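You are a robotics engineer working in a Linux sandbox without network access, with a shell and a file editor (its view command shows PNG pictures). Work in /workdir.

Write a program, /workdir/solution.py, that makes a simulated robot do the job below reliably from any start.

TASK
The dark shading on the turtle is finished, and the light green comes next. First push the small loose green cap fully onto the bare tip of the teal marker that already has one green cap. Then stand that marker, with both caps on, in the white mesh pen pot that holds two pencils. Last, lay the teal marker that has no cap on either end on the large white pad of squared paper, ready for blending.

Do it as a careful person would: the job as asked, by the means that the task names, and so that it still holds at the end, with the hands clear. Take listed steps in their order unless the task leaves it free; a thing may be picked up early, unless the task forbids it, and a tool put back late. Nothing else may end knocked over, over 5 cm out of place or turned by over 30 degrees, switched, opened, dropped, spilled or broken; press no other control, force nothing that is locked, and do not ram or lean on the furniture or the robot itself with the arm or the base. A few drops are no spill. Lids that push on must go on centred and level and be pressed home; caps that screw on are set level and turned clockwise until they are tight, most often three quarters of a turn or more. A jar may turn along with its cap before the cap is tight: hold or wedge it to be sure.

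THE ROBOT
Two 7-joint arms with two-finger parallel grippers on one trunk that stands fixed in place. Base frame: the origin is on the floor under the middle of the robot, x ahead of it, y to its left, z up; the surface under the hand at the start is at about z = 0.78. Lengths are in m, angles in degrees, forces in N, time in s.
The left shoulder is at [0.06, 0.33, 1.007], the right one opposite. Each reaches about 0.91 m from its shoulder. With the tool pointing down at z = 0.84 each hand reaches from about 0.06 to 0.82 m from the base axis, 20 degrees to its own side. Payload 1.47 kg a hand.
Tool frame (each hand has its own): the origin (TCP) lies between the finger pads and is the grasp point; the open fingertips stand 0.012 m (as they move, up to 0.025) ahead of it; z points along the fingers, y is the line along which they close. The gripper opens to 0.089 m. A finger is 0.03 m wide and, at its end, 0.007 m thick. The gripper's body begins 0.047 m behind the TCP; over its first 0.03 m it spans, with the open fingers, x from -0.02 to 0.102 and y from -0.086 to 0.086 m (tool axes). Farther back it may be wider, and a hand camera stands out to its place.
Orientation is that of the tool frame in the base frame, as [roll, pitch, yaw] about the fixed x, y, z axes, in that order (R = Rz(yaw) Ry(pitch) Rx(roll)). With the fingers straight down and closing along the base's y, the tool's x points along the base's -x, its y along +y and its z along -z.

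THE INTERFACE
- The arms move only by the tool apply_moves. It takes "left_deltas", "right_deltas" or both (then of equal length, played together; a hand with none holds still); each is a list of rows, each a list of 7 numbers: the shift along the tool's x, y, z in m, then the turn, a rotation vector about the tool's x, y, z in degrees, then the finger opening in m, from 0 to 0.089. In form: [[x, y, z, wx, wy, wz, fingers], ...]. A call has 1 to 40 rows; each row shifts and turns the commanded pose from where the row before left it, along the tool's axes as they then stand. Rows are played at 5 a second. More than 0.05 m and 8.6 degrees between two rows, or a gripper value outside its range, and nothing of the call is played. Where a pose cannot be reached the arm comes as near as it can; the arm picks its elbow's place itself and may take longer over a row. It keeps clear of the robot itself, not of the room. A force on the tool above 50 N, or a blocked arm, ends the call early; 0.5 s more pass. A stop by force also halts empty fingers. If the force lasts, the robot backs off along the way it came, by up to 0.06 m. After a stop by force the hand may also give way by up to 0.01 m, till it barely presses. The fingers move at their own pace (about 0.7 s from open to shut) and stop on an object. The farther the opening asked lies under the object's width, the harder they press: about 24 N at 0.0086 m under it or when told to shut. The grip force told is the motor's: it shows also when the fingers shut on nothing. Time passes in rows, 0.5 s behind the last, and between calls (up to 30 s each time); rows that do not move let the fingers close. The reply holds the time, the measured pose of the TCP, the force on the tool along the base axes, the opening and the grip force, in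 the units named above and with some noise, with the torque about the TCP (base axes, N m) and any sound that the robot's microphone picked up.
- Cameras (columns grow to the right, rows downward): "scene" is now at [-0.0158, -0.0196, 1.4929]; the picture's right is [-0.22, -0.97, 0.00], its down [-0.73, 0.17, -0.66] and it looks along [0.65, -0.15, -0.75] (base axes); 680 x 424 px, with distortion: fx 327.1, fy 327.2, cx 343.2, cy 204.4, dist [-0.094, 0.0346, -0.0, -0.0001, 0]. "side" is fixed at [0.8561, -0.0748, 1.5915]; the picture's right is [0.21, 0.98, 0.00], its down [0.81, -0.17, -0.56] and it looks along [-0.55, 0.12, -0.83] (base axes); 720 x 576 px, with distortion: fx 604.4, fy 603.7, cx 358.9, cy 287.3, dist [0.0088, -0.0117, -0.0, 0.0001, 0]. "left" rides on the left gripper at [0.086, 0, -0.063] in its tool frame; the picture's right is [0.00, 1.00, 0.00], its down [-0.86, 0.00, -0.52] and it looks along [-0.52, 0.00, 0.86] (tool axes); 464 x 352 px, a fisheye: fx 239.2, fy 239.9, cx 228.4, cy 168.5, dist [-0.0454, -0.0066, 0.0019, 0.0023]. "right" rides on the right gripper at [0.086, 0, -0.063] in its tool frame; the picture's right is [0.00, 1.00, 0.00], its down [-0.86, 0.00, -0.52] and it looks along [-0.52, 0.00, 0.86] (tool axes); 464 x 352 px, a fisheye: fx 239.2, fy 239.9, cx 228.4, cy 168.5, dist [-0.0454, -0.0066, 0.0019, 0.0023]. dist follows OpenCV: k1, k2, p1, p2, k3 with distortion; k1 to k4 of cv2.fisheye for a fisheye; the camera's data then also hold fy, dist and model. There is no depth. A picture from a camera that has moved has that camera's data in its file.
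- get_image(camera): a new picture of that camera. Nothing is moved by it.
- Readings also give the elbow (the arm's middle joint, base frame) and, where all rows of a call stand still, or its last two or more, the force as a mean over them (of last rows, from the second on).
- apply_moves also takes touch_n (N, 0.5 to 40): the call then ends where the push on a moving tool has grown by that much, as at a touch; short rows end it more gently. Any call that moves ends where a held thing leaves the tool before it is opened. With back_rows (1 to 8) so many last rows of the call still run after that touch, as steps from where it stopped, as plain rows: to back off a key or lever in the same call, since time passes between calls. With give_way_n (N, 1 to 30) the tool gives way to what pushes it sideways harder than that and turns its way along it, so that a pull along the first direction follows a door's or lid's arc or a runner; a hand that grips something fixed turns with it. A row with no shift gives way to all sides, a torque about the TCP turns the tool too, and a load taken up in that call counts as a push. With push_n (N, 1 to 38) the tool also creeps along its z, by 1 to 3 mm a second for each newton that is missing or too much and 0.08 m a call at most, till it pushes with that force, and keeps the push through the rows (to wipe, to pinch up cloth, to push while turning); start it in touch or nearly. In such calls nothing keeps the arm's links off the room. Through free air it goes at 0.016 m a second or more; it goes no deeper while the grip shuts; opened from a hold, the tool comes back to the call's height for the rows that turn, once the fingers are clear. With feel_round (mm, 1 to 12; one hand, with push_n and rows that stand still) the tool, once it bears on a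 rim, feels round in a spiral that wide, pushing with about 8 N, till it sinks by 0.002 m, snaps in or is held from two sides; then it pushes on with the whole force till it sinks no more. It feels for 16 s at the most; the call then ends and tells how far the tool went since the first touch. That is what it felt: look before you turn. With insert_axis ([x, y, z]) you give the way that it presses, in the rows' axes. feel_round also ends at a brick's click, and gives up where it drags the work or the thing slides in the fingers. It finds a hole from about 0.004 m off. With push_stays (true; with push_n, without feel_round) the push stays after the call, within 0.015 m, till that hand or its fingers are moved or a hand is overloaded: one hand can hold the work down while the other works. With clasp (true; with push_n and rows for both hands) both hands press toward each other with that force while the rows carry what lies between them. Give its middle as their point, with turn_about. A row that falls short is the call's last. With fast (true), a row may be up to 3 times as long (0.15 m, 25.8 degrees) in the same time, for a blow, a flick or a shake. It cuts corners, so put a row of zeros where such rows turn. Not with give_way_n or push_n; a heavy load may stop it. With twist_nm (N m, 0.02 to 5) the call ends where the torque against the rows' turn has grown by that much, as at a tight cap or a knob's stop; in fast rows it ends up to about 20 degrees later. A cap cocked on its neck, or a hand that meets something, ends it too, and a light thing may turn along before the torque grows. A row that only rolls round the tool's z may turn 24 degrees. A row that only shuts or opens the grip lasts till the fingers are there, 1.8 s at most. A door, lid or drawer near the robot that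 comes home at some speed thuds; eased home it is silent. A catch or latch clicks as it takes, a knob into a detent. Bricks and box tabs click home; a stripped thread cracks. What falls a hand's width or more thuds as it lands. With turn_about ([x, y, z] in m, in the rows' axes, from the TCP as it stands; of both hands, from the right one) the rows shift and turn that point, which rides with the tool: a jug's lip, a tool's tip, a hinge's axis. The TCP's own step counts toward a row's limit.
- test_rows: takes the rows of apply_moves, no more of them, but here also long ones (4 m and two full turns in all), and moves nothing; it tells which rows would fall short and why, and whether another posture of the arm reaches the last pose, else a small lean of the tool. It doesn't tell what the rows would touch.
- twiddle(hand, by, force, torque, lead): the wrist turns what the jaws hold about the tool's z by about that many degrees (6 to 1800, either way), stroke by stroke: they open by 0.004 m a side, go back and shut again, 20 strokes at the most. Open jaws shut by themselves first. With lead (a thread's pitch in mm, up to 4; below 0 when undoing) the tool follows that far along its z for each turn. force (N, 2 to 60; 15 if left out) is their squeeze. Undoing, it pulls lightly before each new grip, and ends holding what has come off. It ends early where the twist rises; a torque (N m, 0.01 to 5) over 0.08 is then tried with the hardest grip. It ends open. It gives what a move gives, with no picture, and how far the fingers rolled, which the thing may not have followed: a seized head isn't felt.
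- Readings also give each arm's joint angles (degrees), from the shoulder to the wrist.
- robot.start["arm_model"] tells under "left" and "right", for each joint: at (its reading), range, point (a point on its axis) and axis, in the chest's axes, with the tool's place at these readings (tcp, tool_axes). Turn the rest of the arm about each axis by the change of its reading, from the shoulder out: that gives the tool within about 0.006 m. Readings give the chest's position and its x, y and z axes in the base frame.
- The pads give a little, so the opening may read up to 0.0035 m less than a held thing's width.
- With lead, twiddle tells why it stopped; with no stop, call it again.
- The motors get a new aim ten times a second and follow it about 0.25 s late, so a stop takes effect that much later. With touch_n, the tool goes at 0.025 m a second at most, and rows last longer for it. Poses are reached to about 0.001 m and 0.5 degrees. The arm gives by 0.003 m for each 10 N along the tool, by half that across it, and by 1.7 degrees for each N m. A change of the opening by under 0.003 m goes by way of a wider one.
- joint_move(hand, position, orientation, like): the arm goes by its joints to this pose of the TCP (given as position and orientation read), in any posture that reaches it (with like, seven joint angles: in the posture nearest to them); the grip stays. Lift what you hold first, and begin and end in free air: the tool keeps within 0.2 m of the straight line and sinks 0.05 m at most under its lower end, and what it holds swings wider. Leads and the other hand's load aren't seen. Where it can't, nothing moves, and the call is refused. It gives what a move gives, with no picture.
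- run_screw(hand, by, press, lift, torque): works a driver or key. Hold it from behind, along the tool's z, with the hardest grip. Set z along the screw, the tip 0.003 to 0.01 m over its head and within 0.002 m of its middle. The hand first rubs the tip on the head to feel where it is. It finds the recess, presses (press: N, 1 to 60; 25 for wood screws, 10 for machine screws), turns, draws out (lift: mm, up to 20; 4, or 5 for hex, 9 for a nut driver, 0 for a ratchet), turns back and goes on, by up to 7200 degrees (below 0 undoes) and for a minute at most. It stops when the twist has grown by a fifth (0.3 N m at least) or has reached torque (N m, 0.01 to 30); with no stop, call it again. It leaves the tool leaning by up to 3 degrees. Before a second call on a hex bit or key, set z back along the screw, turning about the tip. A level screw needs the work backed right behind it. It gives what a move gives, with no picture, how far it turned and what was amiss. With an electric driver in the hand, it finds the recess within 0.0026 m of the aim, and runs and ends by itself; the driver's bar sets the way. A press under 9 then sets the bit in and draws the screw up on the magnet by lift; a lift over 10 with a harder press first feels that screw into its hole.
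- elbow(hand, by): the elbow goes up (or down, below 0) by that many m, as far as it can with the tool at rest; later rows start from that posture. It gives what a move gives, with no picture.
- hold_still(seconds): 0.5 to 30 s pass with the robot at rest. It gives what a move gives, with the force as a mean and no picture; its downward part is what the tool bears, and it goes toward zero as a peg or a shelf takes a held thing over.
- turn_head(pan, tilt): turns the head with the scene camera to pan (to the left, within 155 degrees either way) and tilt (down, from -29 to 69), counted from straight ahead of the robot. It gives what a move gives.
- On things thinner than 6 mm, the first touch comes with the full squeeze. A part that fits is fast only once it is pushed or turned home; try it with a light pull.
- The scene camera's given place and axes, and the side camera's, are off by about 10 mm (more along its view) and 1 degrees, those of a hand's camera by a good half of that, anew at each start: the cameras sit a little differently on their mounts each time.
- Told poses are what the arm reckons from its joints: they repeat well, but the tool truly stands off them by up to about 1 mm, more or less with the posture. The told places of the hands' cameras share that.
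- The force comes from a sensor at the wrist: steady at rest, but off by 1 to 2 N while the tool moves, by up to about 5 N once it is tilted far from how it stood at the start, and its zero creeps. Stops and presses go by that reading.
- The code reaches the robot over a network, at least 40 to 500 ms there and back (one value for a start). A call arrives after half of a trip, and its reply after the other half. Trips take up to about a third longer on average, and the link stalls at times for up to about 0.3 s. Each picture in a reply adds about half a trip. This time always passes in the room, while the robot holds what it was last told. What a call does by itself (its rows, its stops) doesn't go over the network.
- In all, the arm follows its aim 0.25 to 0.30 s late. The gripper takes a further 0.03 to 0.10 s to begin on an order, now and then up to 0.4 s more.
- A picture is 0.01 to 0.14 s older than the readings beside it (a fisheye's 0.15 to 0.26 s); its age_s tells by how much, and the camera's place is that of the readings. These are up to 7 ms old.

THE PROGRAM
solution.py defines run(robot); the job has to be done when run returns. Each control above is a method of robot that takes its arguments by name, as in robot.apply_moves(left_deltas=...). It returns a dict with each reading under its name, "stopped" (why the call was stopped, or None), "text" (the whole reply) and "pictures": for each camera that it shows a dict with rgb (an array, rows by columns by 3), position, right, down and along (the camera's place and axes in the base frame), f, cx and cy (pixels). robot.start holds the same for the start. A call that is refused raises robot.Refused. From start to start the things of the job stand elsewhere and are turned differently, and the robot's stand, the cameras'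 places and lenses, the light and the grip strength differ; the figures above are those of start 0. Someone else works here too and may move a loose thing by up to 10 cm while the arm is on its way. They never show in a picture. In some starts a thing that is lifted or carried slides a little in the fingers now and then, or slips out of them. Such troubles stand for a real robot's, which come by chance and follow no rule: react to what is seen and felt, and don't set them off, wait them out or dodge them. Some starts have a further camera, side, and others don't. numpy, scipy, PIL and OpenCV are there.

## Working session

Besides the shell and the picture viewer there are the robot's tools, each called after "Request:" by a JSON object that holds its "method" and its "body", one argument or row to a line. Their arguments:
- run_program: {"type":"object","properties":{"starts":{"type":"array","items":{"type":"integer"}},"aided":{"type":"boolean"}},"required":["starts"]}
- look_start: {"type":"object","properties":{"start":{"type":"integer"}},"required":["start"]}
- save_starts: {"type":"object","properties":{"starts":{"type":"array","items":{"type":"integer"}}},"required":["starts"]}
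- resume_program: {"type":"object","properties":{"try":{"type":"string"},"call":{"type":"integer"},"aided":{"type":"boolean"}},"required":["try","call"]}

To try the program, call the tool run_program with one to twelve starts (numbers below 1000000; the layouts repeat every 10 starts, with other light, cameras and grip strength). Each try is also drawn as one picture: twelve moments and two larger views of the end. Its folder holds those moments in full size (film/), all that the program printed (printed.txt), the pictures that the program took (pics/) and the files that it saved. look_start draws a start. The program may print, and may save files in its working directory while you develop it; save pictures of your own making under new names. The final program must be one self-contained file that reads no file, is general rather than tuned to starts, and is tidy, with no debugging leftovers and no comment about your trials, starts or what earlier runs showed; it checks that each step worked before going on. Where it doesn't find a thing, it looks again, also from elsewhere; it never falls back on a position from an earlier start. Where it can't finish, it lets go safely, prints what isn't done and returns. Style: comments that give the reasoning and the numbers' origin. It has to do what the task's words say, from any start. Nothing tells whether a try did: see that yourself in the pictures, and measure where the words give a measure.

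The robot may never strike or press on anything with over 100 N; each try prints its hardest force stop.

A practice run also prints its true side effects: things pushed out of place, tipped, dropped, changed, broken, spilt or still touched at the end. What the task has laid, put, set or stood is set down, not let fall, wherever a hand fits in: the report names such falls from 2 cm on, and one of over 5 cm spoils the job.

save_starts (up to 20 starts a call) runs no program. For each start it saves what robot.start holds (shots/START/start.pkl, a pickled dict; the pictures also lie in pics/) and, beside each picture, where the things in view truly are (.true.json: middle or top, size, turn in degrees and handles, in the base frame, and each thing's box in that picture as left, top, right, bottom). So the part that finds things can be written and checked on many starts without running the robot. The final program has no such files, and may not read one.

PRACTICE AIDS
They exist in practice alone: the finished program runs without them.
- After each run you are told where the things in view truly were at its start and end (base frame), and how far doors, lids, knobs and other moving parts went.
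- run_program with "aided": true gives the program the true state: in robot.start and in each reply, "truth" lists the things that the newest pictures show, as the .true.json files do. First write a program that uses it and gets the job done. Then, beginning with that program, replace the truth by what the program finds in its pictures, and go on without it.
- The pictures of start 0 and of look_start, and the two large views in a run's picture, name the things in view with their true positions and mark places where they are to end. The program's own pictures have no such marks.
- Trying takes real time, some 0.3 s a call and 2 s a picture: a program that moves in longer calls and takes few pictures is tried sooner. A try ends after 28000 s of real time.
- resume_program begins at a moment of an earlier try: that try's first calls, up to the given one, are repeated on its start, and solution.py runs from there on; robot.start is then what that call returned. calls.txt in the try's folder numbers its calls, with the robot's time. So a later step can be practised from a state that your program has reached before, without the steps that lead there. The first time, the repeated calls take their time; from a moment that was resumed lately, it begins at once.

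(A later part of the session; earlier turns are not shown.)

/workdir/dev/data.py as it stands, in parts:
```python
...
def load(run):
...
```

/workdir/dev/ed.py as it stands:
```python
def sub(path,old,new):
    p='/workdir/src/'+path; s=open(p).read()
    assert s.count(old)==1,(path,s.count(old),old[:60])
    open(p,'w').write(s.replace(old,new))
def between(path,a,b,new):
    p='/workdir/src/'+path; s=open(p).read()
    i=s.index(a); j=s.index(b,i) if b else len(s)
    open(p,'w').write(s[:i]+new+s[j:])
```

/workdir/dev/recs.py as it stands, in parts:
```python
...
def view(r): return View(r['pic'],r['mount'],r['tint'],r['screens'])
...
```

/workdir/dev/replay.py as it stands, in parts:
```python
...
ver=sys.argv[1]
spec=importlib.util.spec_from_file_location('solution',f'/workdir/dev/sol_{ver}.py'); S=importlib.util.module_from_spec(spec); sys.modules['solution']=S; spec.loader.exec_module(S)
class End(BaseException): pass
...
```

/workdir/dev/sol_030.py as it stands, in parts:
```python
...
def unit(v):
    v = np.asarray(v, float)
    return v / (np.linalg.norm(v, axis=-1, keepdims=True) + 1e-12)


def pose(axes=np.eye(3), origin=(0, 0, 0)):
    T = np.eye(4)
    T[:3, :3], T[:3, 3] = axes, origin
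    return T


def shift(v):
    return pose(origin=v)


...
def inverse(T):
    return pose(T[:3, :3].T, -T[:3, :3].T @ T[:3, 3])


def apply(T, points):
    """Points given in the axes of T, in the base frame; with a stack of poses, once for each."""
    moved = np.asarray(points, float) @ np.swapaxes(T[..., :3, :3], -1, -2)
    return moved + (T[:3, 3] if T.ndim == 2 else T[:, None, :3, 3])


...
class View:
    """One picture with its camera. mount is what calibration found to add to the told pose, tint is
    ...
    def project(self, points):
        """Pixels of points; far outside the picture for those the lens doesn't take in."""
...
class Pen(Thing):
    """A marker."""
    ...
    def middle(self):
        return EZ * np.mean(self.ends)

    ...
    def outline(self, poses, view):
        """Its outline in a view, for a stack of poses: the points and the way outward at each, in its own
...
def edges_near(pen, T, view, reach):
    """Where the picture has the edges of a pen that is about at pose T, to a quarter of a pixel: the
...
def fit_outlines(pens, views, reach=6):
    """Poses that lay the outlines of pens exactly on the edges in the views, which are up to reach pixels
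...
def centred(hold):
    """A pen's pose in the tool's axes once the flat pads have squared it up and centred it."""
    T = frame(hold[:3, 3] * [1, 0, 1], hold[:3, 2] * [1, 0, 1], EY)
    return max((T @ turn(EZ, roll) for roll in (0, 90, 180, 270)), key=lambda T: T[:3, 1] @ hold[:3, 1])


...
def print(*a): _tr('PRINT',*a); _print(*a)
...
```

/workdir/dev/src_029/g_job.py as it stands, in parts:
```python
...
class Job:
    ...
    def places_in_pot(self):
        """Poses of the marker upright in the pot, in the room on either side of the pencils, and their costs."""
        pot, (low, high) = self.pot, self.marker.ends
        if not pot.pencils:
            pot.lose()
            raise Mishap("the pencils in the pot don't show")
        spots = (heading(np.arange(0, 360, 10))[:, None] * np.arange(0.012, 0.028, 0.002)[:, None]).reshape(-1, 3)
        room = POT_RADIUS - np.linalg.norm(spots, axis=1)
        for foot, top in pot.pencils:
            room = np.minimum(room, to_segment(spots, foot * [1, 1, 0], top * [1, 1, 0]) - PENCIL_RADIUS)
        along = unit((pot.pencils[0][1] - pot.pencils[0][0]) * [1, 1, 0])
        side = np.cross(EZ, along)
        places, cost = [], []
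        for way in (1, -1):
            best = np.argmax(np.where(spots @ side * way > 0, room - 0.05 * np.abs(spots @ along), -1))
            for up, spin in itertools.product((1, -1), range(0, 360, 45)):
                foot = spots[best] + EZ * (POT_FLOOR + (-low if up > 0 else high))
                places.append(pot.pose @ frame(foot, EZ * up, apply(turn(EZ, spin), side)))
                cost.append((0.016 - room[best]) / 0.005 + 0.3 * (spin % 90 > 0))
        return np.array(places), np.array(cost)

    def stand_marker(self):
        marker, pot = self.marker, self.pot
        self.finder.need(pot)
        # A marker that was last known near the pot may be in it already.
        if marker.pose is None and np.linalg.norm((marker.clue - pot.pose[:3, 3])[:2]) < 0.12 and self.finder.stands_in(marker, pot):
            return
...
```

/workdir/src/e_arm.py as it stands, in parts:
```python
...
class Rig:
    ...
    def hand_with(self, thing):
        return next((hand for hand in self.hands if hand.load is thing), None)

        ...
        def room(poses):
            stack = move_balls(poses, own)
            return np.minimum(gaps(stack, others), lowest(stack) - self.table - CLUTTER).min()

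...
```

```bash
cd /workdir; python dev/replay.py 030 030_start5411; cat > dev/t60.py <<'E'
import sys,pickle,numpy as np,cv2,importlib.util
spec=importlib.util.spec_from_file_location('solution','/workdir/dev/sol_030.py'); S=importlib.util.module_from_spec(spec); sys.modules['solution']=S; spec.loader.exec_module(S)
R=pickle.load(open('/workdir/dev/rec/030_start5411.pkl','rb'))
ims=[]
for r in R:
    if r['i'] not in (58,61): continue
    v=S.View(r['pic'],r['mount'],r['tint'],r['screens']); h=r['hands']['right']
    pen=S.Pen('m',h['parts']); pen.pose=h['pose']@S.centred(h['hold'])
    play=[0.003, 0.0007, 0.003, 0.005, 0.06, 0.005]
    T,=S.fit_outlines([(pen,h['pose']@S.shift(S.EZ*0.015),play)],[v],25)
    sc=6; x0,y0,x1,y1=190,105,265,255
    for P,col in ((pen.pose,(0,0,255)),(T,(255,0,255)),(r['true']['M'],(255,255,0))):
        im=cv2.resize(np.ascontiguousarray(np.uint8(v.rgb[y0:y1,x0:x1,::-1])),None,fx=sc,fy=sc,interpolation=cv2.INTER_CUBIC)
        pts=v.project(S.apply(P,pen.outline(P[None],v)[0][0]))
        for p in pts: cv2.circle(im,tuple(np.int32((p-[x0,y0]+0.5)*sc)),1,col,-1)
        if P is T:
            for p in S.edges_near(pen,T,v,2)[1]: cv2.circle(im,tuple(np.int32((p-[x0,y0]+0.5)*sc)),3,(0,255,255),1)
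        ims.append(im[:,100:350])
        print(r['i'],np.round(S.apply(S.inverse(h['pose'])@P,np.outer(pen.ends,S.EZ))*1e3,1).tolist())
cv2.imwrite('/workdir/v/a.png',np.hstack(ims))
E
python dev/t60.py
```

```text
030_start5411 90 91 23
58 [[2.0, 0.0, 164.8], [0.1, -0.0, 5.8]]
58 [[-3.9, -0.1, 168.9], [-3.3, 0.1, 9.9]]
58 [[-1.3, 0.8, 164.9], [-1.1, 0.6, 5.9]]
61 [[-1.3, -0.0, 165.0], [1.1, -0.0, 6.0]]
61 [[-4.9, 0.7, 163.6], [2.2, 0.0, 4.7]]
61 [[-1.5, 0.5, 165.2], [0.7, -0.3, 6.2]]
```

View /workdir/v/a.png

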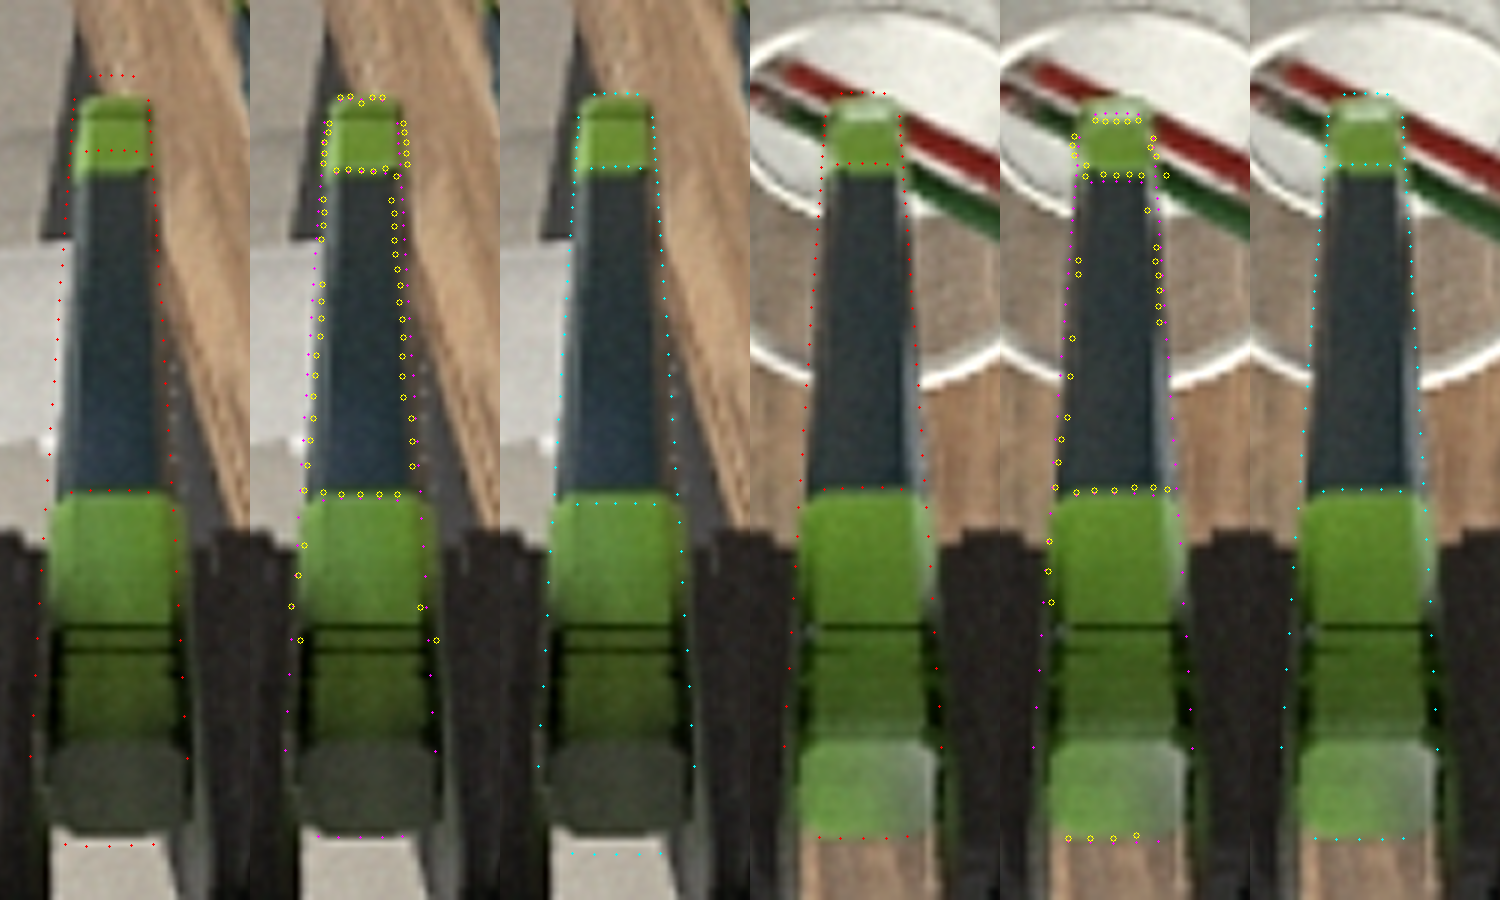

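```bash
cd /workdir; ls dev/rec | wc -l; for r in $(cd runs; ls -d 026_* 027_* 028_*); do echo -n "$r "; done; cat > dev/t61.py <<'E'
import sys,pickle,glob,numpy as np,cv2,importlib.util
spec=importlib.util.spec_from_file_location('solution','/workdir/dev/sol_030.py'); S=importlib.util.module_from_spec(spec); sys.modules['solution']=S; spec.loader.exec_module(S)
en=S.edges_near
def en2(pen,T,view,reach):
    p,px,n=en(pen,T,view,reach)
    ray=S.unit(p-S.apply(S.inverse(T),view.pose[:3,3]))
    far=np.isin(p[:,2],pen.ends)&(np.abs(ray[:,2])>np.cos(np.radians(30)))&(ray[:,2]*(p[:,2]-pen.middle[2])>0)
    return p[~far],px[~far],n[~far]
E=[]
for f in sorted(glob.glob('/workdir/dev/rec/*.pkl')):
  for r in pickle.load(open(f,'rb')):
    h=r['hands'][r['hand']]
    if not r['loads'] or h['load']!='M' or 'M' not in r['true'] or h['parts'][-1][1]!=S.CAP_LENGTH: continue
    if abs(h['hold'][2,2])<0.85: continue
    v=S.View(r['pic'],r['mount'],r['tint'],r['screens'])
    pen=S.Pen('m',h['parts']); pen.pose=h['pose']@S.centred(h['hold'])
    play=[0.003, 0.0007, 0.003, 0.005, 0.06, 0.005]
    out=[]
    def foot(P):
        e=S.apply(S.inverse(h['pose'])@P,np.outer(pen.ends,S.EZ)); return e[e[:,2].argmax()]
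    t=foot(r['true']['M']); out.append(foot(pen.pose)-t)
    for fn in (en,en2):
        S.edges_near=fn
        T,=S.fit_outlines([(pen,h['pose']@S.shift(S.EZ*0.015),play)],[v],25); out.append(foot(T)-t)
    up=abs(pen.pose[2,2])>0.95
    E.append((up,np.array(out)*1e3)); print(f[17:-4],r['i'],'pot' if up else '   ',np.round(np.array(out)*1e3,1).tolist())
for up in (True,False):
    A=np.array([e for u,e in E if u==up]); print(up,len(A),'\nmean',A.mean(0).round(2).tolist(),'\nrms',np.sqrt((A**2).mean(0)).round(2).tolist(),'\nmax',np.abs(A).max(0).round(1).tolist())
E
python dev/t61.py | tail -120
```

```text
35
026_start3398 026_start70 026_start72 026_start73 026_start74 026_start79 027_start70 027_start71 027_start74 027_start76 027_start77 027_start79 028_start72 028_start73 028_start75 028_start76 028_start78 028_start86 014_start3 58     [[-2.3, -0.2, 0.5], [-0.9, 0.2, 4.0], [-1.0, 0.2, 3.5]]
014_start3 60 pot [[-1.1, -0.3, 1.7], [-1.9, -0.8, 2.1], [-1.9, -0.6, 0.8]]
015_start11 65     [[1.5, -0.3, 0.5], [-0.7, -0.7, 0.4], [-0.9, -0.7, 0.3]]
015_start11 69 pot [[-0.4, -0.0, 0.4], [0.7, -0.1, -0.4], [0.1, -0.1, -0.9]]
015_start12 56     [[-8.6, 0.1, -0.5], [-1.4, 0.0, -1.3], [-1.6, -0.0, -1.0]]
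015_start12 60 pot [[-0.1, 0.8, 0.7], [-1.3, 1.2, 3.9], [-2.0, 1.3, 3.2]]
015_start15 55     [[-0.2, 0.6, -0.7], [-0.4, 0.4, 1.4], [-1.2, 0.5, 0.8]]
015_start15 61 pot [[-1.4, -0.1, 0.9], [-3.1, -0.1, -0.2], [-2.3, 0.1, 0.6]]
015_start16 72     [[0.4, 0.3, -0.5], [-0.5, -0.3, -2.4], [-1.2, -0.4, -2.6]]
015_start16 81 pot [[-0.8, 0.5, 0.4], [-0.1, 0.3, -1.3], [-1.5, -0.1, -2.2]]
015_start17 59     [[4.3, -0.4, 1.5], [0.2, -0.6, -0.3], [-0.6, -0.9, 0.4]]
015_start17 61 pot [[-0.2, 0.4, -0.9], [0.9, 0.6, -4.0], [0.0, 0.5, -4.5]]
015_start18 114     [[1.9, -0.4, 1.4], [-2.1, 0.0, 2.3], [-2.3, 0.1, 1.2]]
015_start18 116 pot [[1.6, -0.6, -0.6], [-1.9, -0.5, 2.6], [-2.0, -0.5, 2.3]]
015_start18 118 pot [[1.7, -0.7, -0.6], [-1.6, -0.5, 2.2], [-0.9, -0.8, 2.6]]
015_start18 120 pot [[1.6, -0.7, -0.6], [-1.2, -1.1, 2.2], [-0.8, -1.0, 2.2]]
015_start18 122 pot [[1.7, -0.7, -0.5], [-1.6, -0.7, 1.9], [-1.4, -0.9, 2.3]]
015_start18 127 pot [[2.1, 0.4, -0.6], [-0.3, 0.1, 1.2], [-0.9, -0.2, 0.3]]
015_start19 55     [[5.5, 0.3, 0.6], [-0.7, -0.3, -0.2], [-0.2, -0.2, 0.1]]
015_start19 59 pot [[-0.3, -0.3, 0.2], [-0.6, 0.0, -0.8], [-0.8, -0.0, -1.1]]
017_start46 67     [[2.1, -0.6, 0.5], [0.7, 0.4, 0.5], [0.3, 0.4, 0.1]]
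017_start46 70 pot [[-0.4, 0.1, 1.5], [0.5, 0.5, 1.0], [0.3, 0.5, 0.8]]
021_start138 68 pot [[6.6, 0.7, 9.8], [-14.0, -0.7, -7.3], [12.2, 0.3, 11.5]]
021_start138 75 pot [[11.8, 1.3, 12.6], [1.6, -0.1, 5.2], [1.6, -0.1, 4.9]]
030_start5411 58     [[3.3, -0.8, -0.1], [-2.6, -0.9, 3.9], [-2.9, -0.9, 2.4]]
030_start5411 61 pot [[0.2, -0.5, -0.2], [-3.4, 0.1, -1.6], [-2.7, 0.2, -0.3]]
True 16 
mean [[1.42, 0.01, 1.5], [-1.71, -0.1, 0.42], [-0.2, -0.09, 1.4]] 
rms [[3.56, 0.59, 4.05], [3.85, 0.57, 3.0], [3.38, 0.58, 3.69]] 
max [[11.8, 1.3, 12.6], [14.0, 1.2, 7.3], [12.2, 1.3, 11.5]]
False 10 
mean [[0.79, -0.14, 0.33], [-0.85, -0.17, 0.85], [-1.16, -0.19, 0.52]] 
rms [[3.88, 0.44, 0.8], [1.26, 0.46, 2.17], [1.47, 0.54, 1.68]] 
max [[8.6, 0.8, 1.5], [2.6, 0.9, 4.0], [2.9, 0.9, 3.5]]
```

```bash
cd /workdir/dev; python - <<'E'
from ed import *
sub('g_job.py','''                cost.append((0.016 - room[best]) / 0.005 + 0.3 * (spin % 90 > 0))
        return np.array(places), np.array(cost)
''','''                cost.append((0.016 - room[best]) / 0.005 + 0.3 * (spin % 90 > 0))
        places, cost, hand = np.array(places), np.array(cost), self.rig.hand_with(self.marker)
        # The foot's place is known to 1 mm along the line that the fingers close along, but only to 5 mm
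        # across it. So that line had best run from the pencils to the rim, where there is least room.
        if hand:
            cost += 1 - np.abs(places[:, :3, :3] @ hand.hold[1, :3] @ side)
        return places, cost
''')
E
cd ..; dev/build.sh dev/trace.py
```

```text
1842 solution.py
```

Request:
{"method": "run_program", "body": {
  "starts": [5411,600,602,603,604,605,606,607,608,609],
  "aided": true
}}

```text
start 5411: the program ran to its end; ended at 260 s after 95 calls; force stops 0; side effects: none; picture: runs/031_start5411/film.png
truly, at the start (base frame, m): dark green marker middle [0.672, 0.228, 0.786], turned -126.0 degrees; pen pot top [0.402, -0.113, 0.784], turned -4.0 degrees; light green marker middle [0.41, 0.165, 0.786], turned 0.0 degrees; grid paper pad middle [0.612, -0.093, 0.782], turned -88.0 degrees; pencil middle [0.418, -0.119, 0.857], turned -3.0 degrees; pencil middle [0.419, -0.109, 0.857], turned -4.0 degrees; pen pot middle [0.402, -0.113, 0.829], turned -4.0 degrees; spray button middle [0.58, 0.625, 0.892], slid to -0.0 (shut 0.0, open 0.006); stamp cleaner spray middle [0.58, 0.625, 0.83], turned -90.0 degrees; dark green brush tip cap middle [0.47, -0.03, 0.797], turned -90.0 degrees; gift box lid middle [0.575, 0.79, 0.816], turned -84.0 degrees; stamp scrubber middle [0.575, 0.49, 0.786], turned -88.0 degrees; gift box middle [0.575, 0.79, 0.8], turned -84.0 degrees; white card panel middle [0.598, -0.245, 0.78], its own corners [[0.53, -0.2, 0.78], [0.533, -0.295, 0.78], [0.666, -0.29, 0.78], [0.663, -0.195, 0.78]], 100% lying open; turtle card strip middle [0.605, -0.061, 0.784], its own corners [[0.513, -0.001, 0.784], [0.646, -0.162, 0.784], [0.697, -0.12, 0.784], [0.564, 0.041, 0.784]], 100% lying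 open; green card strip middle [0.59, -0.36, 0.78], its own corners [[0.538, -0.325, 0.78], [0.533, -0.385, 0.78], [0.642, -0.395, 0.78], [0.647, -0.335, 0.78]], 100% lying open
truly, at the end (base frame, m): dark green marker middle [0.405, -0.09, 0.878], turned 176.0 degrees; pen pot top [0.402, -0.113, 0.784], turned -4.0 degrees; light green marker middle [0.563, -0.092, 0.79], turned 37.0 degrees; grid paper pad middle [0.612, -0.093, 0.782], turned -88.0 degrees; spray button middle [0.58, 0.625, 0.892], slid to -0.0 (shut 0.0, open 0.006); stamp cleaner spray middle [0.58, 0.625, 0.83], turned -90.0 degrees; dotted embossing plate middle [0.575, -0.525, 0.783], turned -88.0 degrees; stamp scrubber middle [0.575, 0.49, 0.786], turned -88.0 degrees; gift box lid middle [0.575, 0.79, 0.816], turned -84.0 degrees; gift box middle [0.575, 0.79, 0.8], turned -84.0 degrees
truly, parts that move: spray button slides from 0 (shut) to 6 (open) mm: -0 at the start, -0 to -0 on the way, -0 at the end; square punch ram slides from 0 (shut) to 8 (open) mm: -0 at the start, -0 to -0 on the way, -0 at the end; square punch lever turns from 0 (shut) to 20 (open) degrees: -0 at the start, -0 to -0 on the way, -0 at the end; turtle stamp case lid turns from 0 (shut) to 178 (open) degrees: -0 at the start, -0 to -0 on the way, -0 at the end
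The job is done.

start 600: the program ran to its end; ended at 256 s after 118 calls; force stops 0; side effects: none; picture: runs/031_start600/film.png
truly, at the start (base frame, m): dark green marker middle [0.622, 0.178, 0.786], turned -126.0 degrees; pen pot top [0.315, -0.197, 0.784], turned -129.0 degrees; light green marker middle [0.36, 0.115, 0.786], turned 0.0 degrees; grid paper pad middle [0.543, -0.082, 0.782], turned 90.0 degrees; pencil middle [0.308, -0.213, 0.857], turned -129.0 degrees; pencil middle [0.3, -0.207, 0.857], turned -129.0 degrees; pen pot middle [0.315, -0.197, 0.829], turned -129.0 degrees; dark green brush tip cap middle [0.42, -0.08, 0.797], turned -90.0 degrees; turtle card strip middle [0.549, -0.115, 0.784], its own corners [[0.638, -0.178, 0.784], [0.512, -0.012, 0.784], [0.459, -0.051, 0.784], [0.585, -0.218, 0.784]], 100% lying open; white card panel middle [0.548, -0.295, 0.78], its own corners [[0.48, -0.25, 0.78], [0.483, -0.345, 0.78], [0.616, -0.34, 0.78], [0.613, -0.245, 0.78]], 100% lying open; dark green fine tip cap middle [0.559, 0.222, 0.787], turned 54.0 degrees; green card strip middle [0.54, -0.41, 0.78], its own corners [[0.488, -0.375, 0.78], [0.483, -0.435, 0.78], [0.592, -0.445, 0.78], [0.597, -0.385, 0.78]], 100% lying open; thanks stamp middle [0.645, 0.335, 0.789], turned -82.0 degrees; square punch lever middle [0.754, -0.3, 0.833], turned to -0.0 degrees (shut 0.0, open 20.0); stamp scrubber middle [0.525, 0.44, 0.786], turned -88.0 degrees; square punch middle [0.755, -0.3, 0.803], turned -90.0 degrees
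truly, at the end (base frame, m): dark green marker middle [0.298, -0.181, 0.878], turned -129.0 degrees; pen pot top [0.315, -0.197, 0.784], turned -129.0 degrees; light green marker middle [0.573, -0.054, 0.79], turned 35.0 degrees; grid paper pad middle [0.543, -0.082, 0.782], turned 90.0 degrees; spray button middle [0.53, 0.575, 0.892], slid to -0.0 (shut 0.0, open 0.006); stamp cleaner spray middle [0.53, 0.575, 0.83], turned -90.0 degrees; dotted embossing plate middle [0.525, -0.575, 0.783], turned -88.0 degrees; gift box lid middle [0.525, 0.74, 0.816], turned -84.0 degrees; stamp scrubber middle [0.525, 0.44, 0.786], turned -88.0 degrees; gift box middle [0.525, 0.74, 0.8], turned -84.0 degrees; green card strip middle [0.54, -0.41, 0.78], its own corners [[0.488, -0.375, 0.78], [0.483, -0.435, 0.78], [0.592, -0.445, 0.78], [0.597, -0.385, 0.78]], 100% lying open; dark green brush tip cap middle [0.298, -0.181, 0.925], turned -129.0 degrees; pencil middle [0.308, -0.213, 0.857], turned -129.0 degrees; pencil middle [0.3, -0.207, 0.857], turned -129.0 degrees; star stamp middle [0.645, 0.505, 0.789], turned -70.0 degrees; pen pot middle [0.315, -0.197, 0.829], turned -129.0 degrees
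truly, parts that move: square punch lever turns from 0 (shut) to 20 (open) degrees: -0 at the start, -0 to -0 on the way, -0 at the end; spray button slides from 0 (shut) to 6 (open) mm: -0 at the start, -0 to -0 on the way, -0 at the end; square punch ram slides from 0 (shut) to 8 (open) mm: -0 at the start, -0 to -0 on the way, -0 at the end; stamp press lid turns from 0 (shut) to 178 (open) degrees: -0 at the start, -0 to -0 on the way, -0 at the end; turtle stamp case lid turns from 0 (shut) to 178 (open) degrees: -0 at the start, -0 to -0 on the way, -0 at the end
The job is done.

start 602: the program ran to its end; ended at 216 s after 102 calls; force stops 0; side effects: none; picture: runs/031_start602/film.png
truly, at the start (base frame, m): dark green marker middle [0.722, 0.228, 0.786], turned -126.0 degrees; pen pot top [0.379, -0.388, 0.784], turned -137.0 degrees; light green marker middle [0.46, 0.165, 0.786], turned 0.0 degrees; grid paper pad middle [0.666, -0.161, 0.782], turned 108.0 degrees; pencil middle [0.363, -0.396, 0.857], turned -136.0 degrees; pencil middle [0.37, -0.403, 0.857], turned -137.0 degrees; spray button middle [0.63, 0.625, 0.892], slid to -0.0 (shut 0.0, open 0.006); pen pot middle [0.379, -0.388, 0.829], turned -137.0 degrees; stamp cleaner spray middle [0.63, 0.625, 0.83], turned -90.0 degrees; dark green brush tip cap middle [0.52, -0.03, 0.797], turned -90.0 degrees; stamp scrubber middle [0.625, 0.49, 0.786], turned -88.0 degrees; white card panel middle [0.648, -0.245, 0.78], its own corners [[0.58, -0.2, 0.78], [0.583, -0.295, 0.78], [0.716, -0.29, 0.78], [0.713, -0.195, 0.78]], 100% lying open; gift box lid middle [0.625, 0.79, 0.816], turned -84.0 degrees; green card strip middle [0.64, -0.36, 0.78], its own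 corners [[0.588, -0.325, 0.78], [0.583, -0.385, 0.78], [0.692, -0.395, 0.78], [0.697, -0.335, 0.78]], 100% lying open; turtle card strip middle [0.682, -0.19, 0.784], its own corners [[0.787, -0.222, 0.784], [0.615, -0.104, 0.784], [0.577, -0.158, 0.784], [0.749, -0.277, 0.784]], 100% lying open; gift box middle [0.625, 0.79, 0.8], turned -84.0 degrees
truly, at the end (base frame, m): dark green marker middle [0.365, -0.369, 0.878], turned -137.0 degrees; pen pot top [0.379, -0.388, 0.784], turned -137.0 degrees; light green marker middle [0.673, -0.119, 0.79], turned 58.0 degrees; grid paper pad middle [0.667, -0.161, 0.782], turned 109.0 degrees; dark green brush tip cap middle [0.365, -0.369, 0.925], turned -138.0 degrees; pencil middle [0.37, -0.403, 0.857], turned -137.0 degrees; pencil middle [0.363, -0.396, 0.857], turned -136.0 degrees; pen pot middle [0.379, -0.388, 0.829], turned -137.0 degrees; dark green fine tip cap middle [0.365, -0.369, 0.801], turned 43.0 degrees; spray button middle [0.63, 0.625, 0.892], slid to -0.0 (shut 0.0, open 0.006); stamp cleaner spray middle [0.63, 0.625, 0.83], turned -90.0 degrees; dotted embossing plate middle [0.625, -0.525, 0.783], turned -88.0 degrees; stamp scrubber middle [0.625, 0.49, 0.786], turned -88.0 degrees
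truly, parts that move: spray button slides from 0 (shut) to 6 (open) mm: -0 at the start, -0 to -0 on the way, -0 at the end; square punch lever turns from 0 (shut) to 20 (open) degrees: -0 at the start, -0 to -0 on the way, -0 at the end; square punch ram slides from 0 (shut) to 8 (open) mm: -0 at the start, -0 to -0 on the way, -0 at the end; turtle stamp case lid turns from 0 (shut) to 178 (open) degrees: -0 at the start, -0 to -0 on the way, -0 at the end
The job is done.

start 603: the program ran to its end; ended at 229 s after 92 calls; force stops 0; side effects: none; picture: runs/031_start603/film.png
truly, at the start (base frame, m): dark green marker middle [0.672, 0.278, 0.786], turned -126.0 degrees; pen pot top [0.467, -0.246, 0.784], turned -1.0 degrees; light green marker middle [0.41, 0.215, 0.786], turned 0.0 degrees; grid paper pad middle [0.604, 0.0, 0.782], turned -3.0 degrees; pencil middle [0.484, -0.241, 0.857], turned -2.0 degrees; pencil middle [0.483, -0.252, 0.857], turned -1.0 degrees; pen pot middle [0.467, -0.246, 0.829], turned -1.0 degrees; dark green brush tip cap middle [0.47, 0.02, 0.797], turned -90.0 degrees; white card panel middle [0.598, -0.195, 0.78], its own corners [[0.53, -0.15, 0.78], [0.533, -0.245, 0.78], [0.666, -0.24, 0.78], [0.663, -0.145, 0.78]], 100% lying open; spray button middle [0.58, 0.675, 0.892], slid to -0.0 (shut 0.0, open 0.006); turtle card strip middle [0.571, -0.004, 0.784], its own corners [[0.502, -0.09, 0.784], [0.676, 0.026, 0.784], [0.639, 0.082, 0.784], [0.466, -0.035, 0.784]], 100% lying open; green card strip middle [0.59, -0.31, 0.78], its own corners [[0.538, -0.275, 0.78], [0.533, -0.335, 0.78], [0.642, -0.345, 0.78], [0.647, -0.285, 0.78]], 100% lying open; stamp cleaner spray middle [0.58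, 0.675, 0.83], turned -90.0 degrees; stamp scrubber middle [0.575, 0.54, 0.786], turned -88.0 degrees; gift box lid middle [0.575, 0.84, 0.816], turned -84.0 degrees; square punch ram middle [0.778, -0.2, 0.814], slid to -0.0 (shut 0.0, open 0.008)
truly, at the end (base frame, m): dark green marker middle [0.469, -0.268, 0.878], turned 177.0 degrees; pen pot top [0.467, -0.246, 0.784], turned -1.0 degrees; light green marker middle [0.633, -0.029, 0.79], turned -58.0 degrees; grid paper pad middle [0.604, 0.0, 0.782], turned -3.0 degrees; spray button middle [0.58, 0.675, 0.892], slid to -0.0 (shut 0.0, open 0.006); stamp cleaner spray middle [0.58, 0.675, 0.83], turned -90.0 degrees; dark green brush tip cap middle [0.469, -0.268, 0.925], turned 87.0 degrees; stamp scrubber middle [0.575, 0.54, 0.786], turned -88.0 degrees; dotted embossing plate middle [0.575, -0.475, 0.783], turned -88.0 degrees; pencil middle [0.483, -0.252, 0.857], turned -1.0 degrees; pencil middle [0.484, -0.241, 0.857], turned -2.0 degrees; dark green fine tip cap middle [0.469, -0.268, 0.801], turned -3.0 degrees; pen pot middle [0.467, -0.246, 0.829], turned -1.0 degrees; gift box lid middle [0.575, 0.84, 0.816], turned -84.0 degrees
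truly, parts that move: spray button slides from 0 (shut) to 6 (open) mm: -0 at the start, -0 to -0 on the way, -0 at the end; square punch ram slides from 0 (shut) to 8 (open) mm: -0 at the start, -0 to -0 on the way, -0 at the end; square punch lever turns from 0 (shut) to 20 (open) degrees: -0 at the start, -0 to -0 on the way, -0 at the end; turtle stamp case lid turns from 0 (shut) to 178 (open) degrees: -0 at the start, -0 to -0 on the way, -0 at the end
The job is done.

start 604: the program ran to its end; ended at 218 s after 98 calls; force stops 0; side effects: none; picture: runs/031_start604/film.png
truly, at the start (base frame, m): dark green marker middle [0.721, 0.228, 0.786], turned -126.0 degrees; pen pot top [0.378, -0.079, 0.784], turned -62.0 degrees; light green marker middle [0.46, 0.165, 0.786], turned 0.0 degrees; grid paper pad middle [0.65, -0.008, 0.782], turned -92.0 degrees; pencil middle [0.391, -0.091, 0.857], turned -62.0 degrees; pencil middle [0.381, -0.096, 0.857], turned -61.0 degrees; pen pot middle [0.378, -0.079, 0.829], turned -62.0 degrees; dark green brush tip cap middle [0.52, -0.03, 0.797], turned -90.0 degrees; turtle card strip middle [0.645, 0.025, 0.784], its own corners [[0.558, 0.091, 0.784], [0.678, -0.08, 0.784], [0.732, -0.041, 0.784], [0.612, 0.129, 0.784]], 100% lying open; white card panel middle [0.648, -0.245, 0.78], its own corners [[0.58, -0.2, 0.78], [0.583, -0.295, 0.78], [0.716, -0.29, 0.78], [0.713, -0.195, 0.78]], 100% lying open; dark green fine tip cap middle [0.659, 0.272, 0.787], turned 54.0 degrees; green card strip middle [0.64, -0.36, 0.78], its own corners [[0.588, -0.325, 0.78], [0.583, -0.385, 0.78], [0.692, -0.395, 0.78], [0.697, -0.335, 0.78]], 100% lying open; stamp scrubber middle [0.625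, 0.49, 0.786], turned -88.0 degrees; thanks stamp middle [0.745, 0.385, 0.789], turned -82.0 degrees
truly, at the end (base frame, m): dark green marker middle [0.396, -0.062, 0.878], turned -63.0 degrees; pen pot top [0.378, -0.079, 0.784], turned -62.0 degrees; light green marker middle [0.607, -0.022, 0.79], turned 38.0 degrees; grid paper pad middle [0.65, -0.008, 0.782], turned -92.0 degrees; spray button middle [0.63, 0.625, 0.892], slid to -0.0 (shut 0.0, open 0.006); stamp cleaner spray middle [0.63, 0.625, 0.83], turned -90.0 degrees; dotted embossing plate middle [0.625, -0.525, 0.783], turned -88.0 degrees; stamp scrubber middle [0.625, 0.49, 0.786], turned -88.0 degrees; gift box lid middle [0.625, 0.79, 0.816], turned -84.0 degrees
truly, parts that move: spray button slides from 0 (shut) to 6 (open) mm: -0 at the start, -0 to -0 on the way, -0 at the end; square punch ram slides from 0 (shut) to 8 (open) mm: -0 at the start, -0 to -0 on the way, -0 at the end; square punch lever turns from 0 (shut) to 20 (open) degrees: -0 at the start, -0 to -0 on the way, -0 at the end; turtle stamp case lid turns from 0 (shut) to 178 (open) degrees: -0 at the start, -0 to -0 on the way, -0 at the end
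The job is done.

start 605: the program ran to its end; ended at 308 s after 134 calls; force stops 0; side effects: none; picture: runs/031_start605/film.png
truly, at the start (base frame, m): dark green marker middle [0.622, 0.228, 0.786], turned -126.0 degrees; light green marker middle [0.36, 0.165, 0.786], turned 0.0 degrees; grid paper pad middle [0.55, -0.101, 0.782], turned 180.0 degrees; spray button middle [0.53, 0.625, 0.892], slid to -0.0 (shut 0.0, open 0.006); pencil middle [0.351, -0.243, 0.857], turned 76.0 degrees; pencil middle [0.361, -0.245, 0.857], turned 77.0 degrees; pen pot middle [0.352, -0.26, 0.829], turned 77.0 degrees; dark green brush tip cap middle [0.42, -0.03, 0.797], turned -90.0 degrees; stamp cleaner spray middle [0.53, 0.625, 0.83], turned -90.0 degrees; stamp scrubber middle [0.525, 0.49, 0.786], turned -88.0 degrees; gift box lid middle [0.525, 0.79, 0.816], turned -84.0 degrees; turtle card strip middle [0.583, -0.095, 0.784], its own corners [[0.647, -0.006, 0.784], [0.479, -0.131, 0.784], [0.519, -0.184, 0.784], [0.686, -0.059, 0.784]], 100% lying open; white card panel middle [0.548, -0.245, 0.78], its own corners [[0.48, -0.2, 0.78], [0.483, -0.295, 0.78], [0.616, -0.29, 0.78], [0.613, -0.195, 0.78]], 100% lying open; gift box middle [0.525, 0.79, 0.8], turned -84.0 degrees; star stamp middle [0.645, 0.555, 0.789], turned -70.0 degrees; green card strip middle [0.54, -0.36, 0.78], its own corners [[0.488, -0.325, 0.78], [0.483, -0.385, 0.78], [0.592, -0.395, 0.78], [0.597, -0.335, 0.78]], 100% lying open
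truly, at the end (base frame, m): dark green marker middle [0.374, -0.263, 0.878], turned -102.0 degrees; pen pot top [0.352, -0.26, 0.784], turned 77.0 degrees; light green marker middle [0.539, -0.059, 0.79], turned -55.0 degrees; grid paper pad middle [0.55, -0.101, 0.782], turned 180.0 degrees; spray button middle [0.53, 0.625, 0.892], slid to -0.0 (shut 0.0, open 0.006); stamp cleaner spray middle [0.53, 0.625, 0.83], turned -90.0 degrees; dark green brush tip cap middle [0.374, -0.263, 0.925], turned -12.0 degrees; dotted embossing plate middle [0.525, -0.525, 0.783], turned -88.0 degrees; stamp scrubber middle [0.525, 0.49, 0.786], turned -88.0 degrees; gift box lid middle [0.525, 0.79, 0.816], turned -84.0 degrees; pencil middle [0.361, -0.245, 0.857], turned 77.0 degrees; pencil middle [0.351, -0.243, 0.857], turned 76.0 degrees; pen pot middle [0.352, -0.26, 0.829], turned 77.0 degrees; gift box middle [0.525, 0.79, 0.8], turned -84.0 degrees; dark green fine tip cap middle [0.374, -0.263, 0.801], turned 78.0 degrees; green card strip middle [0.54, -0.36, 0.78], its own corners [[0.488, -0.325, 0.78], [0.483, -0.385, 0.78], [0.592, -0.395, 0.78], [0.597, -0.335, 0.78]], 100% lying open
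truly, parts that move: spray button slides from 0 (shut) to 6 (open) mm: -0 at the start, -0 to -0 on the way, -0 at the end; heat tool switch slides from 0 (shut) to 10 (open) mm: 0 at the start, 0 to 0 on the way, 0 at the end; square punch ram slides from 0 (shut) to 8 (open) mm: -0 at the start, -0 to -0 on the way, -0 at the end; square punch lever turns from 0 (shut) to 20 (open) degrees: -0 at the start, -0 to -0 on the way, -0 at the end; turtle stamp case lid turns from 0 (shut) to 178 (open) degrees: -0 at the start, -0 to -0 on the way, -0 at the end
While capping the marker: the loose cap slipped out of the fingers.
The job is done.

start 606: the program ran to its end; ended at 213 s after 96 calls; force stops 0; side effects: none; picture: runs/031_start606/film.png
truly, at the start (base frame, m): dark green marker middle [0.672, 0.228, 0.786], turned -126.0 degrees; pen pot top [0.438, -0.35, 0.784], turned 109.0 degrees; light green marker middle [0.41, 0.165, 0.786], turned 0.0 degrees; grid paper pad middle [0.647, -0.05, 0.782], turned -2.0 degrees; spray button middle [0.58, 0.625, 0.892], slid to -0.0 (shut 0.0, open 0.006); stamp cleaner spray middle [0.58, 0.625, 0.83], turned -90.0 degrees; gift box lid middle [0.575, 0.79, 0.816], turned -84.0 degrees; pencil middle [0.437, -0.333, 0.857], turned 110.0 degrees; pencil middle [0.427, -0.336, 0.857], turned 109.0 degrees; gift box middle [0.575, 0.79, 0.8], turned -84.0 degrees; dark green brush tip cap middle [0.47, -0.03, 0.797], turned -90.0 degrees; pen pot middle [0.438, -0.35, 0.829], turned 109.0 degrees; stamp scrubber middle [0.575, 0.49, 0.786], turned -88.0 degrees; white card panel middle [0.598, -0.245, 0.78], its own corners [[0.53, -0.2, 0.78], [0.533, -0.295, 0.78], [0.666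, -0.29, 0.78], [0.663, -0.195, 0.78]], 100% lying open; turtle card strip middle [0.614, -0.055, 0.784], its own corners [[0.547, -0.142, 0.784], [0.719, -0.022, 0.784], [0.681, 0.032, 0.784], [0.509, -0.087, 0.784]], 100% lying open; star stamp middle [0.695, 0.555, 0.789], turned -70.0 degrees
truly, at the end (base frame, m): dark green marker middle [0.417, -0.358, 0.878], turned -69.0 degrees; pen pot top [0.438, -0.35, 0.784], turned 109.0 degrees; light green marker middle [0.677, -0.076, 0.79], turned -57.0 degrees; grid paper pad middle [0.647, -0.05, 0.782], turned -2.0 degrees; dark green brush tip cap middle [0.417, -0.358, 0.925], turned -69.0 degrees; spray button middle [0.58, 0.625, 0.892], slid to -0.0 (shut 0.0, open 0.006); pencil middle [0.428, -0.336, 0.857], turned 109.0 degrees; pencil middle [0.437, -0.333, 0.857], turned 110.0 degrees; pen pot middle [0.438, -0.35, 0.829], turned 109.0 degrees; dark green fine tip cap middle [0.417, -0.358, 0.801], turned 111.0 degrees; stamp cleaner spray middle [0.58, 0.625, 0.83], turned -90.0 degrees; dotted embossing plate middle [0.575, -0.525, 0.783], turned -88.0 degrees; stamp scrubber middle [0.575, 0.49, 0.786], turned -88.0 degrees; gift box lid middle [0.575, 0.79, 0.816], turned -84.0 degrees; gift box middle [0.575, 0.79, 0.8], turned -84.0 degrees
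truly, parts that move: spray button slides from 0 (shut) to 6 (open) mm: -0 at the start, -0 to -0 on the way, -0 at the end; square punch ram slides from 0 (shut) to 8 (open) mm: -0 at the start, -0 to -0 on the way, -0 at the end; square punch lever turns from 0 (shut) to 20 (open) degrees: -0 at the start, -0 to -0 on the way, -0 at the end; turtle stamp case lid turns from 0 (shut) to 178 (open) degrees: -0 at the start, -0 to -0 on the way, -0 at the end
The job is done.

start 607: the program ran to its end; ended at 218 s after 92 calls; force stops 0; side effects: none; picture: runs/031_start607/film.png
truly, at the start (base frame, m): dark green marker middle [0.622, 0.178, 0.786], turned -126.0 degrees; pen pot top [0.367, -0.356, 0.784], turned -31.0 degrees; light green marker middle [0.36, 0.115, 0.786], turned 0.0 degrees; grid paper pad middle [0.553, -0.065, 0.782], turned 76.0 degrees; pencil middle [0.384, -0.36, 0.857], turned -31.0 degrees; pencil middle [0.378, -0.369, 0.857], turned -31.0 degrees; pen pot middle [0.367, -0.356, 0.829], turned -31.0 degrees; white card panel middle [0.548, -0.295, 0.78], its own corners [[0.48, -0.25, 0.78], [0.483, -0.345, 0.78], [0.616, -0.34, 0.78], [0.613, -0.245, 0.78]], 100% lying open; dark green fine tip cap middle [0.559, 0.222, 0.787], turned 54.0 degrees; dark green brush tip cap middle [0.42, -0.08, 0.797], turned -90.0 degrees; turtle card strip middle [0.551, -0.098, 0.784], its own corners [[0.622, -0.181, 0.784], [0.54, 0.011, 0.784], [0.479, -0.015, 0.784], [0.562, -0.207, 0.784]], 100% lying open; green card strip middle [0.54, -0.41, 0.78], its own corners [[0.488, -0.375, 0.78], [0.483, -0.435, 0.78], [0.592, -0.445, 0.78], [0.597, -0.385, 0.78]], 100% lying open; square punch lever middle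 [0.754, -0.3, 0.833], turned to -0.0 degrees (shut 0.0, open 20.0); thanks stamp middle [0.645, 0.335, 0.789], turned -82.0 degrees; stamp scrubber middle [0.525, 0.44, 0.786], turned -88.0 degrees; square punch middle [0.755, -0.3, 0.803], turned -90.0 degrees
truly, at the end (base frame, m): dark green marker middle [0.38, -0.334, 0.878], turned 150.0 degrees; pen pot top [0.367, -0.356, 0.784], turned -31.0 degrees; light green marker middle [0.588, -0.045, 0.79], turned 20.0 degrees; grid paper pad middle [0.553, -0.065, 0.782], turned 76.0 degrees; spray button middle [0.53, 0.575, 0.892], slid to -0.0 (shut 0.0, open 0.006); dark green brush tip cap middle [0.38, -0.334, 0.925], turned 59.0 degrees; pencil middle [0.378, -0.369, 0.857], turned -31.0 degrees; pencil middle [0.384, -0.361, 0.857], turned -32.0 degrees; stamp cleaner spray middle [0.53, 0.575, 0.83], turned -90.0 degrees; pen pot middle [0.367, -0.356, 0.829], turned -31.0 degrees; dotted embossing plate middle [0.525, -0.575, 0.783], turned -88.0 degrees; gift box lid middle [0.525, 0.74, 0.816], turned -84.0 degrees; dark green fine tip cap middle [0.38, -0.334, 0.801], turned -30.0 degrees; stamp scrubber middle [0.525, 0.44, 0.786], turned -88.0 degrees; gift box middle [0.525, 0.74, 0.8], turned -84.0 degrees; green card strip middle [0.54, -0.41, 0.78], its own corners [[0.488, -0.375, 0.78], [0.483, -0.435, 0.78], [0.592, -0.445, 0.78], [0.597, -0.385, 0.78]], 100% lying open
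truly, parts that move: square punch lever turns from 0 (shut) to 20 (open) degrees: -0 at the start, -0 to -0 on the way, -0 at the end; spray button slides from 0 (shut) to 6 (open) mm: -0 at the start, -0 to -0 on the way, -0 at the end; square punch ram slides from 0 (shut) to 8 (open) mm: -0 at the start, -0 to -0 on the way, -0 at the end; turtle stamp case lid turns from 0 (shut) to 178 (open) degrees: -0 at the start, -0 to -0 on the way, -0 at the end
The job is done.

start 608: the program ran to its end; ended at 213 s after 88 calls; force stops 0; side effects: none; picture: runs/031_start608/film.png
truly, at the start (base frame, m): dark green marker middle [0.722, 0.178, 0.786], turned -126.0 degrees; pen pot top [0.497, -0.145, 0.784], turned 6.0 degrees; light green marker middle [0.46, 0.115, 0.786], turned 0.0 degrees; grid paper pad middle [0.696, -0.008, 0.782], turned -92.0 degrees; pencil middle [0.513, -0.138, 0.857], turned 6.0 degrees; pencil middle [0.514, -0.149, 0.857], turned 6.0 degrees; pen pot middle [0.497, -0.145, 0.829], turned 6.0 degrees; dark green brush tip cap middle [0.52, -0.08, 0.797], turned -90.0 degrees; dark green fine tip cap middle [0.659, 0.222, 0.787], turned 54.0 degrees; stamp scrubber middle [0.625, 0.44, 0.786], turned -88.0 degrees; turtle card strip middle [0.692, 0.025, 0.784], its own corners [[0.605, 0.092, 0.784], [0.724, -0.08, 0.784], [0.779, -0.042, 0.784], [0.66, 0.13, 0.784]], 100% lying open; thanks stamp middle [0.745, 0.335, 0.789], turned -82.0 degrees
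truly, at the end (base frame, m): dark green marker middle [0.505, -0.168, 0.878], turned 6.0 degrees; pen pot top [0.497, -0.145, 0.784], turned 6.0 degrees; light green marker middle [0.653, -0.02, 0.79], turned 37.0 degrees; grid paper pad middle [0.696, -0.008, 0.782], turned -92.0 degrees; spray button middle [0.63, 0.575, 0.892], slid to -0.0 (shut 0.0, open 0.006); stamp cleaner spray middle [0.63, 0.575, 0.83], turned -90.0 degrees; dotted embossing plate middle [0.625, -0.575, 0.783], turned -88.0 degrees; gift box lid middle [0.625, 0.74, 0.816], turned -84.0 degrees; stamp scrubber middle [0.625, 0.44, 0.786], turned -88.0 degrees; gift box middle [0.625, 0.74, 0.8], turned -84.0 degrees
truly, parts that move: spray button slides from 0 (shut) to 6 (open) mm: -0 at the start, -0 to -0 on the way, -0 at the end; square punch ram slides from 0 (shut) to 8 (open) mm: -0 at the start, -0 to -0 on the way, -0 at the end; square punch lever turns from 0 (shut) to 20 (open) degrees: -0 at the start, -0 to -0 on the way, -0 at the end; turtle stamp case lid turns from 0 (shut) to 178 (open) degrees: -0 at the start, -0 to -0 on the way, -0 at the end
The job is done.

start 609: the program ran to its end; ended at 264 s after 97 calls; force stops 0; side effects: none; picture: runs/031_start609/film.png
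truly, at the start (base frame, m): dark green marker middle [0.622, 0.178, 0.786], turned -126.0 degrees; pen pot top [0.291, -0.125, 0.784], turned -154.0 degrees; light green marker middle [0.36, 0.115, 0.786], turned 0.0 degrees; grid paper pad middle [0.546, -0.04, 0.782], turned 6.0 degrees; pencil middle [0.278, -0.137, 0.857], turned -155.0 degrees; pencil middle [0.274, -0.127, 0.857], turned -154.0 degrees; dark green brush tip cap middle [0.42, -0.08, 0.797], turned -90.0 degrees; pen pot middle [0.291, -0.125, 0.829], turned -154.0 degrees; turtle card strip middle [0.514, -0.049, 0.784], its own corners [[0.46, -0.145, 0.784], [0.613, -0.002, 0.784], [0.568, 0.046, 0.784], [0.415, -0.097, 0.784]], 100% lying open; white card panel middle [0.548, -0.295, 0.78], its own corners [[0.48, -0.25, 0.78], [0.483, -0.345, 0.78], [0.616, -0.34, 0.78], [0.613, -0.245, 0.78]], 100% lying open; dark green fine tip cap middle [0.559, 0.222, 0.787], turned 54.0 degrees; green card strip middle [0.54, -0.41, 0.78], its own corners [[0.488, -0.375, 0.78], [0.483, -0.435, 0.78], [0.592, -0.445, 0.78], [0.597, -0.385, 0.78]], 100% lying open; square punch lever middle [0.754, -0.3, 0.833], turned to -0.0 degrees (shut 0.0, open 20.0); square punch middle [0.755, -0.3, 0.803], turned -90.0 degrees; turtle stamp case lid middle [0.789, -0.079, 0.794], turned to -0.0 degrees (shut 0.0, open 178.0)
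truly, at the end (base frame, m): dark green marker middle [0.3, -0.146, 0.878], turned -156.0 degrees; pen pot top [0.291, -0.125, 0.784], turned -154.0 degrees; light green marker middle [0.579, -0.064, 0.79], turned -45.0 degrees; grid paper pad middle [0.546, -0.04, 0.782], turned 6.0 degrees; spray button middle [0.53, 0.575, 0.892], slid to -0.0 (shut 0.0, open 0.006); stamp cleaner spray middle [0.53, 0.575, 0.83], turned -90.0 degrees; dotted embossing plate middle [0.525, -0.575, 0.783], turned -88.0 degrees; gift box lid middle [0.525, 0.74, 0.816], turned -84.0 degrees; stamp scrubber middle [0.525, 0.44, 0.786], turned -88.0 degrees; gift box middle [0.525, 0.74, 0.8], turned -84.0 degrees; green card strip middle [0.54, -0.41, 0.78], its own corners [[0.488, -0.375, 0.78], [0.483, -0.435, 0.78], [0.592, -0.445, 0.78], [0.597, -0.385, 0.78]], 100% lying open; star stamp middle [0.645, 0.505, 0.789], turned -70.0 degrees
truly, parts that move: square punch lever turns from 0 (shut) to 20 (open) degrees: -0 at the start, -0 to -0 on the way, -0 at the end; turtle stamp case lid turns from 0 (shut) to 178 (open) degrees: -0 at the start, -0 to -0 on the way, -0 at the end; spray button slides from 0 (shut) to 6 (open) mm: -0 at the start, -0 to -0 on the way, -0 at the end; square punch ram slides from 0 (shut) to 8 (open) mm: -0 at the start, -0 to -0 on the way, -0 at the end; embossing machine crank turns from 0 (shut) to 360 (open) degrees: -0 at the start, -0 to -0 on the way, -0 at the end
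The job is done.
```

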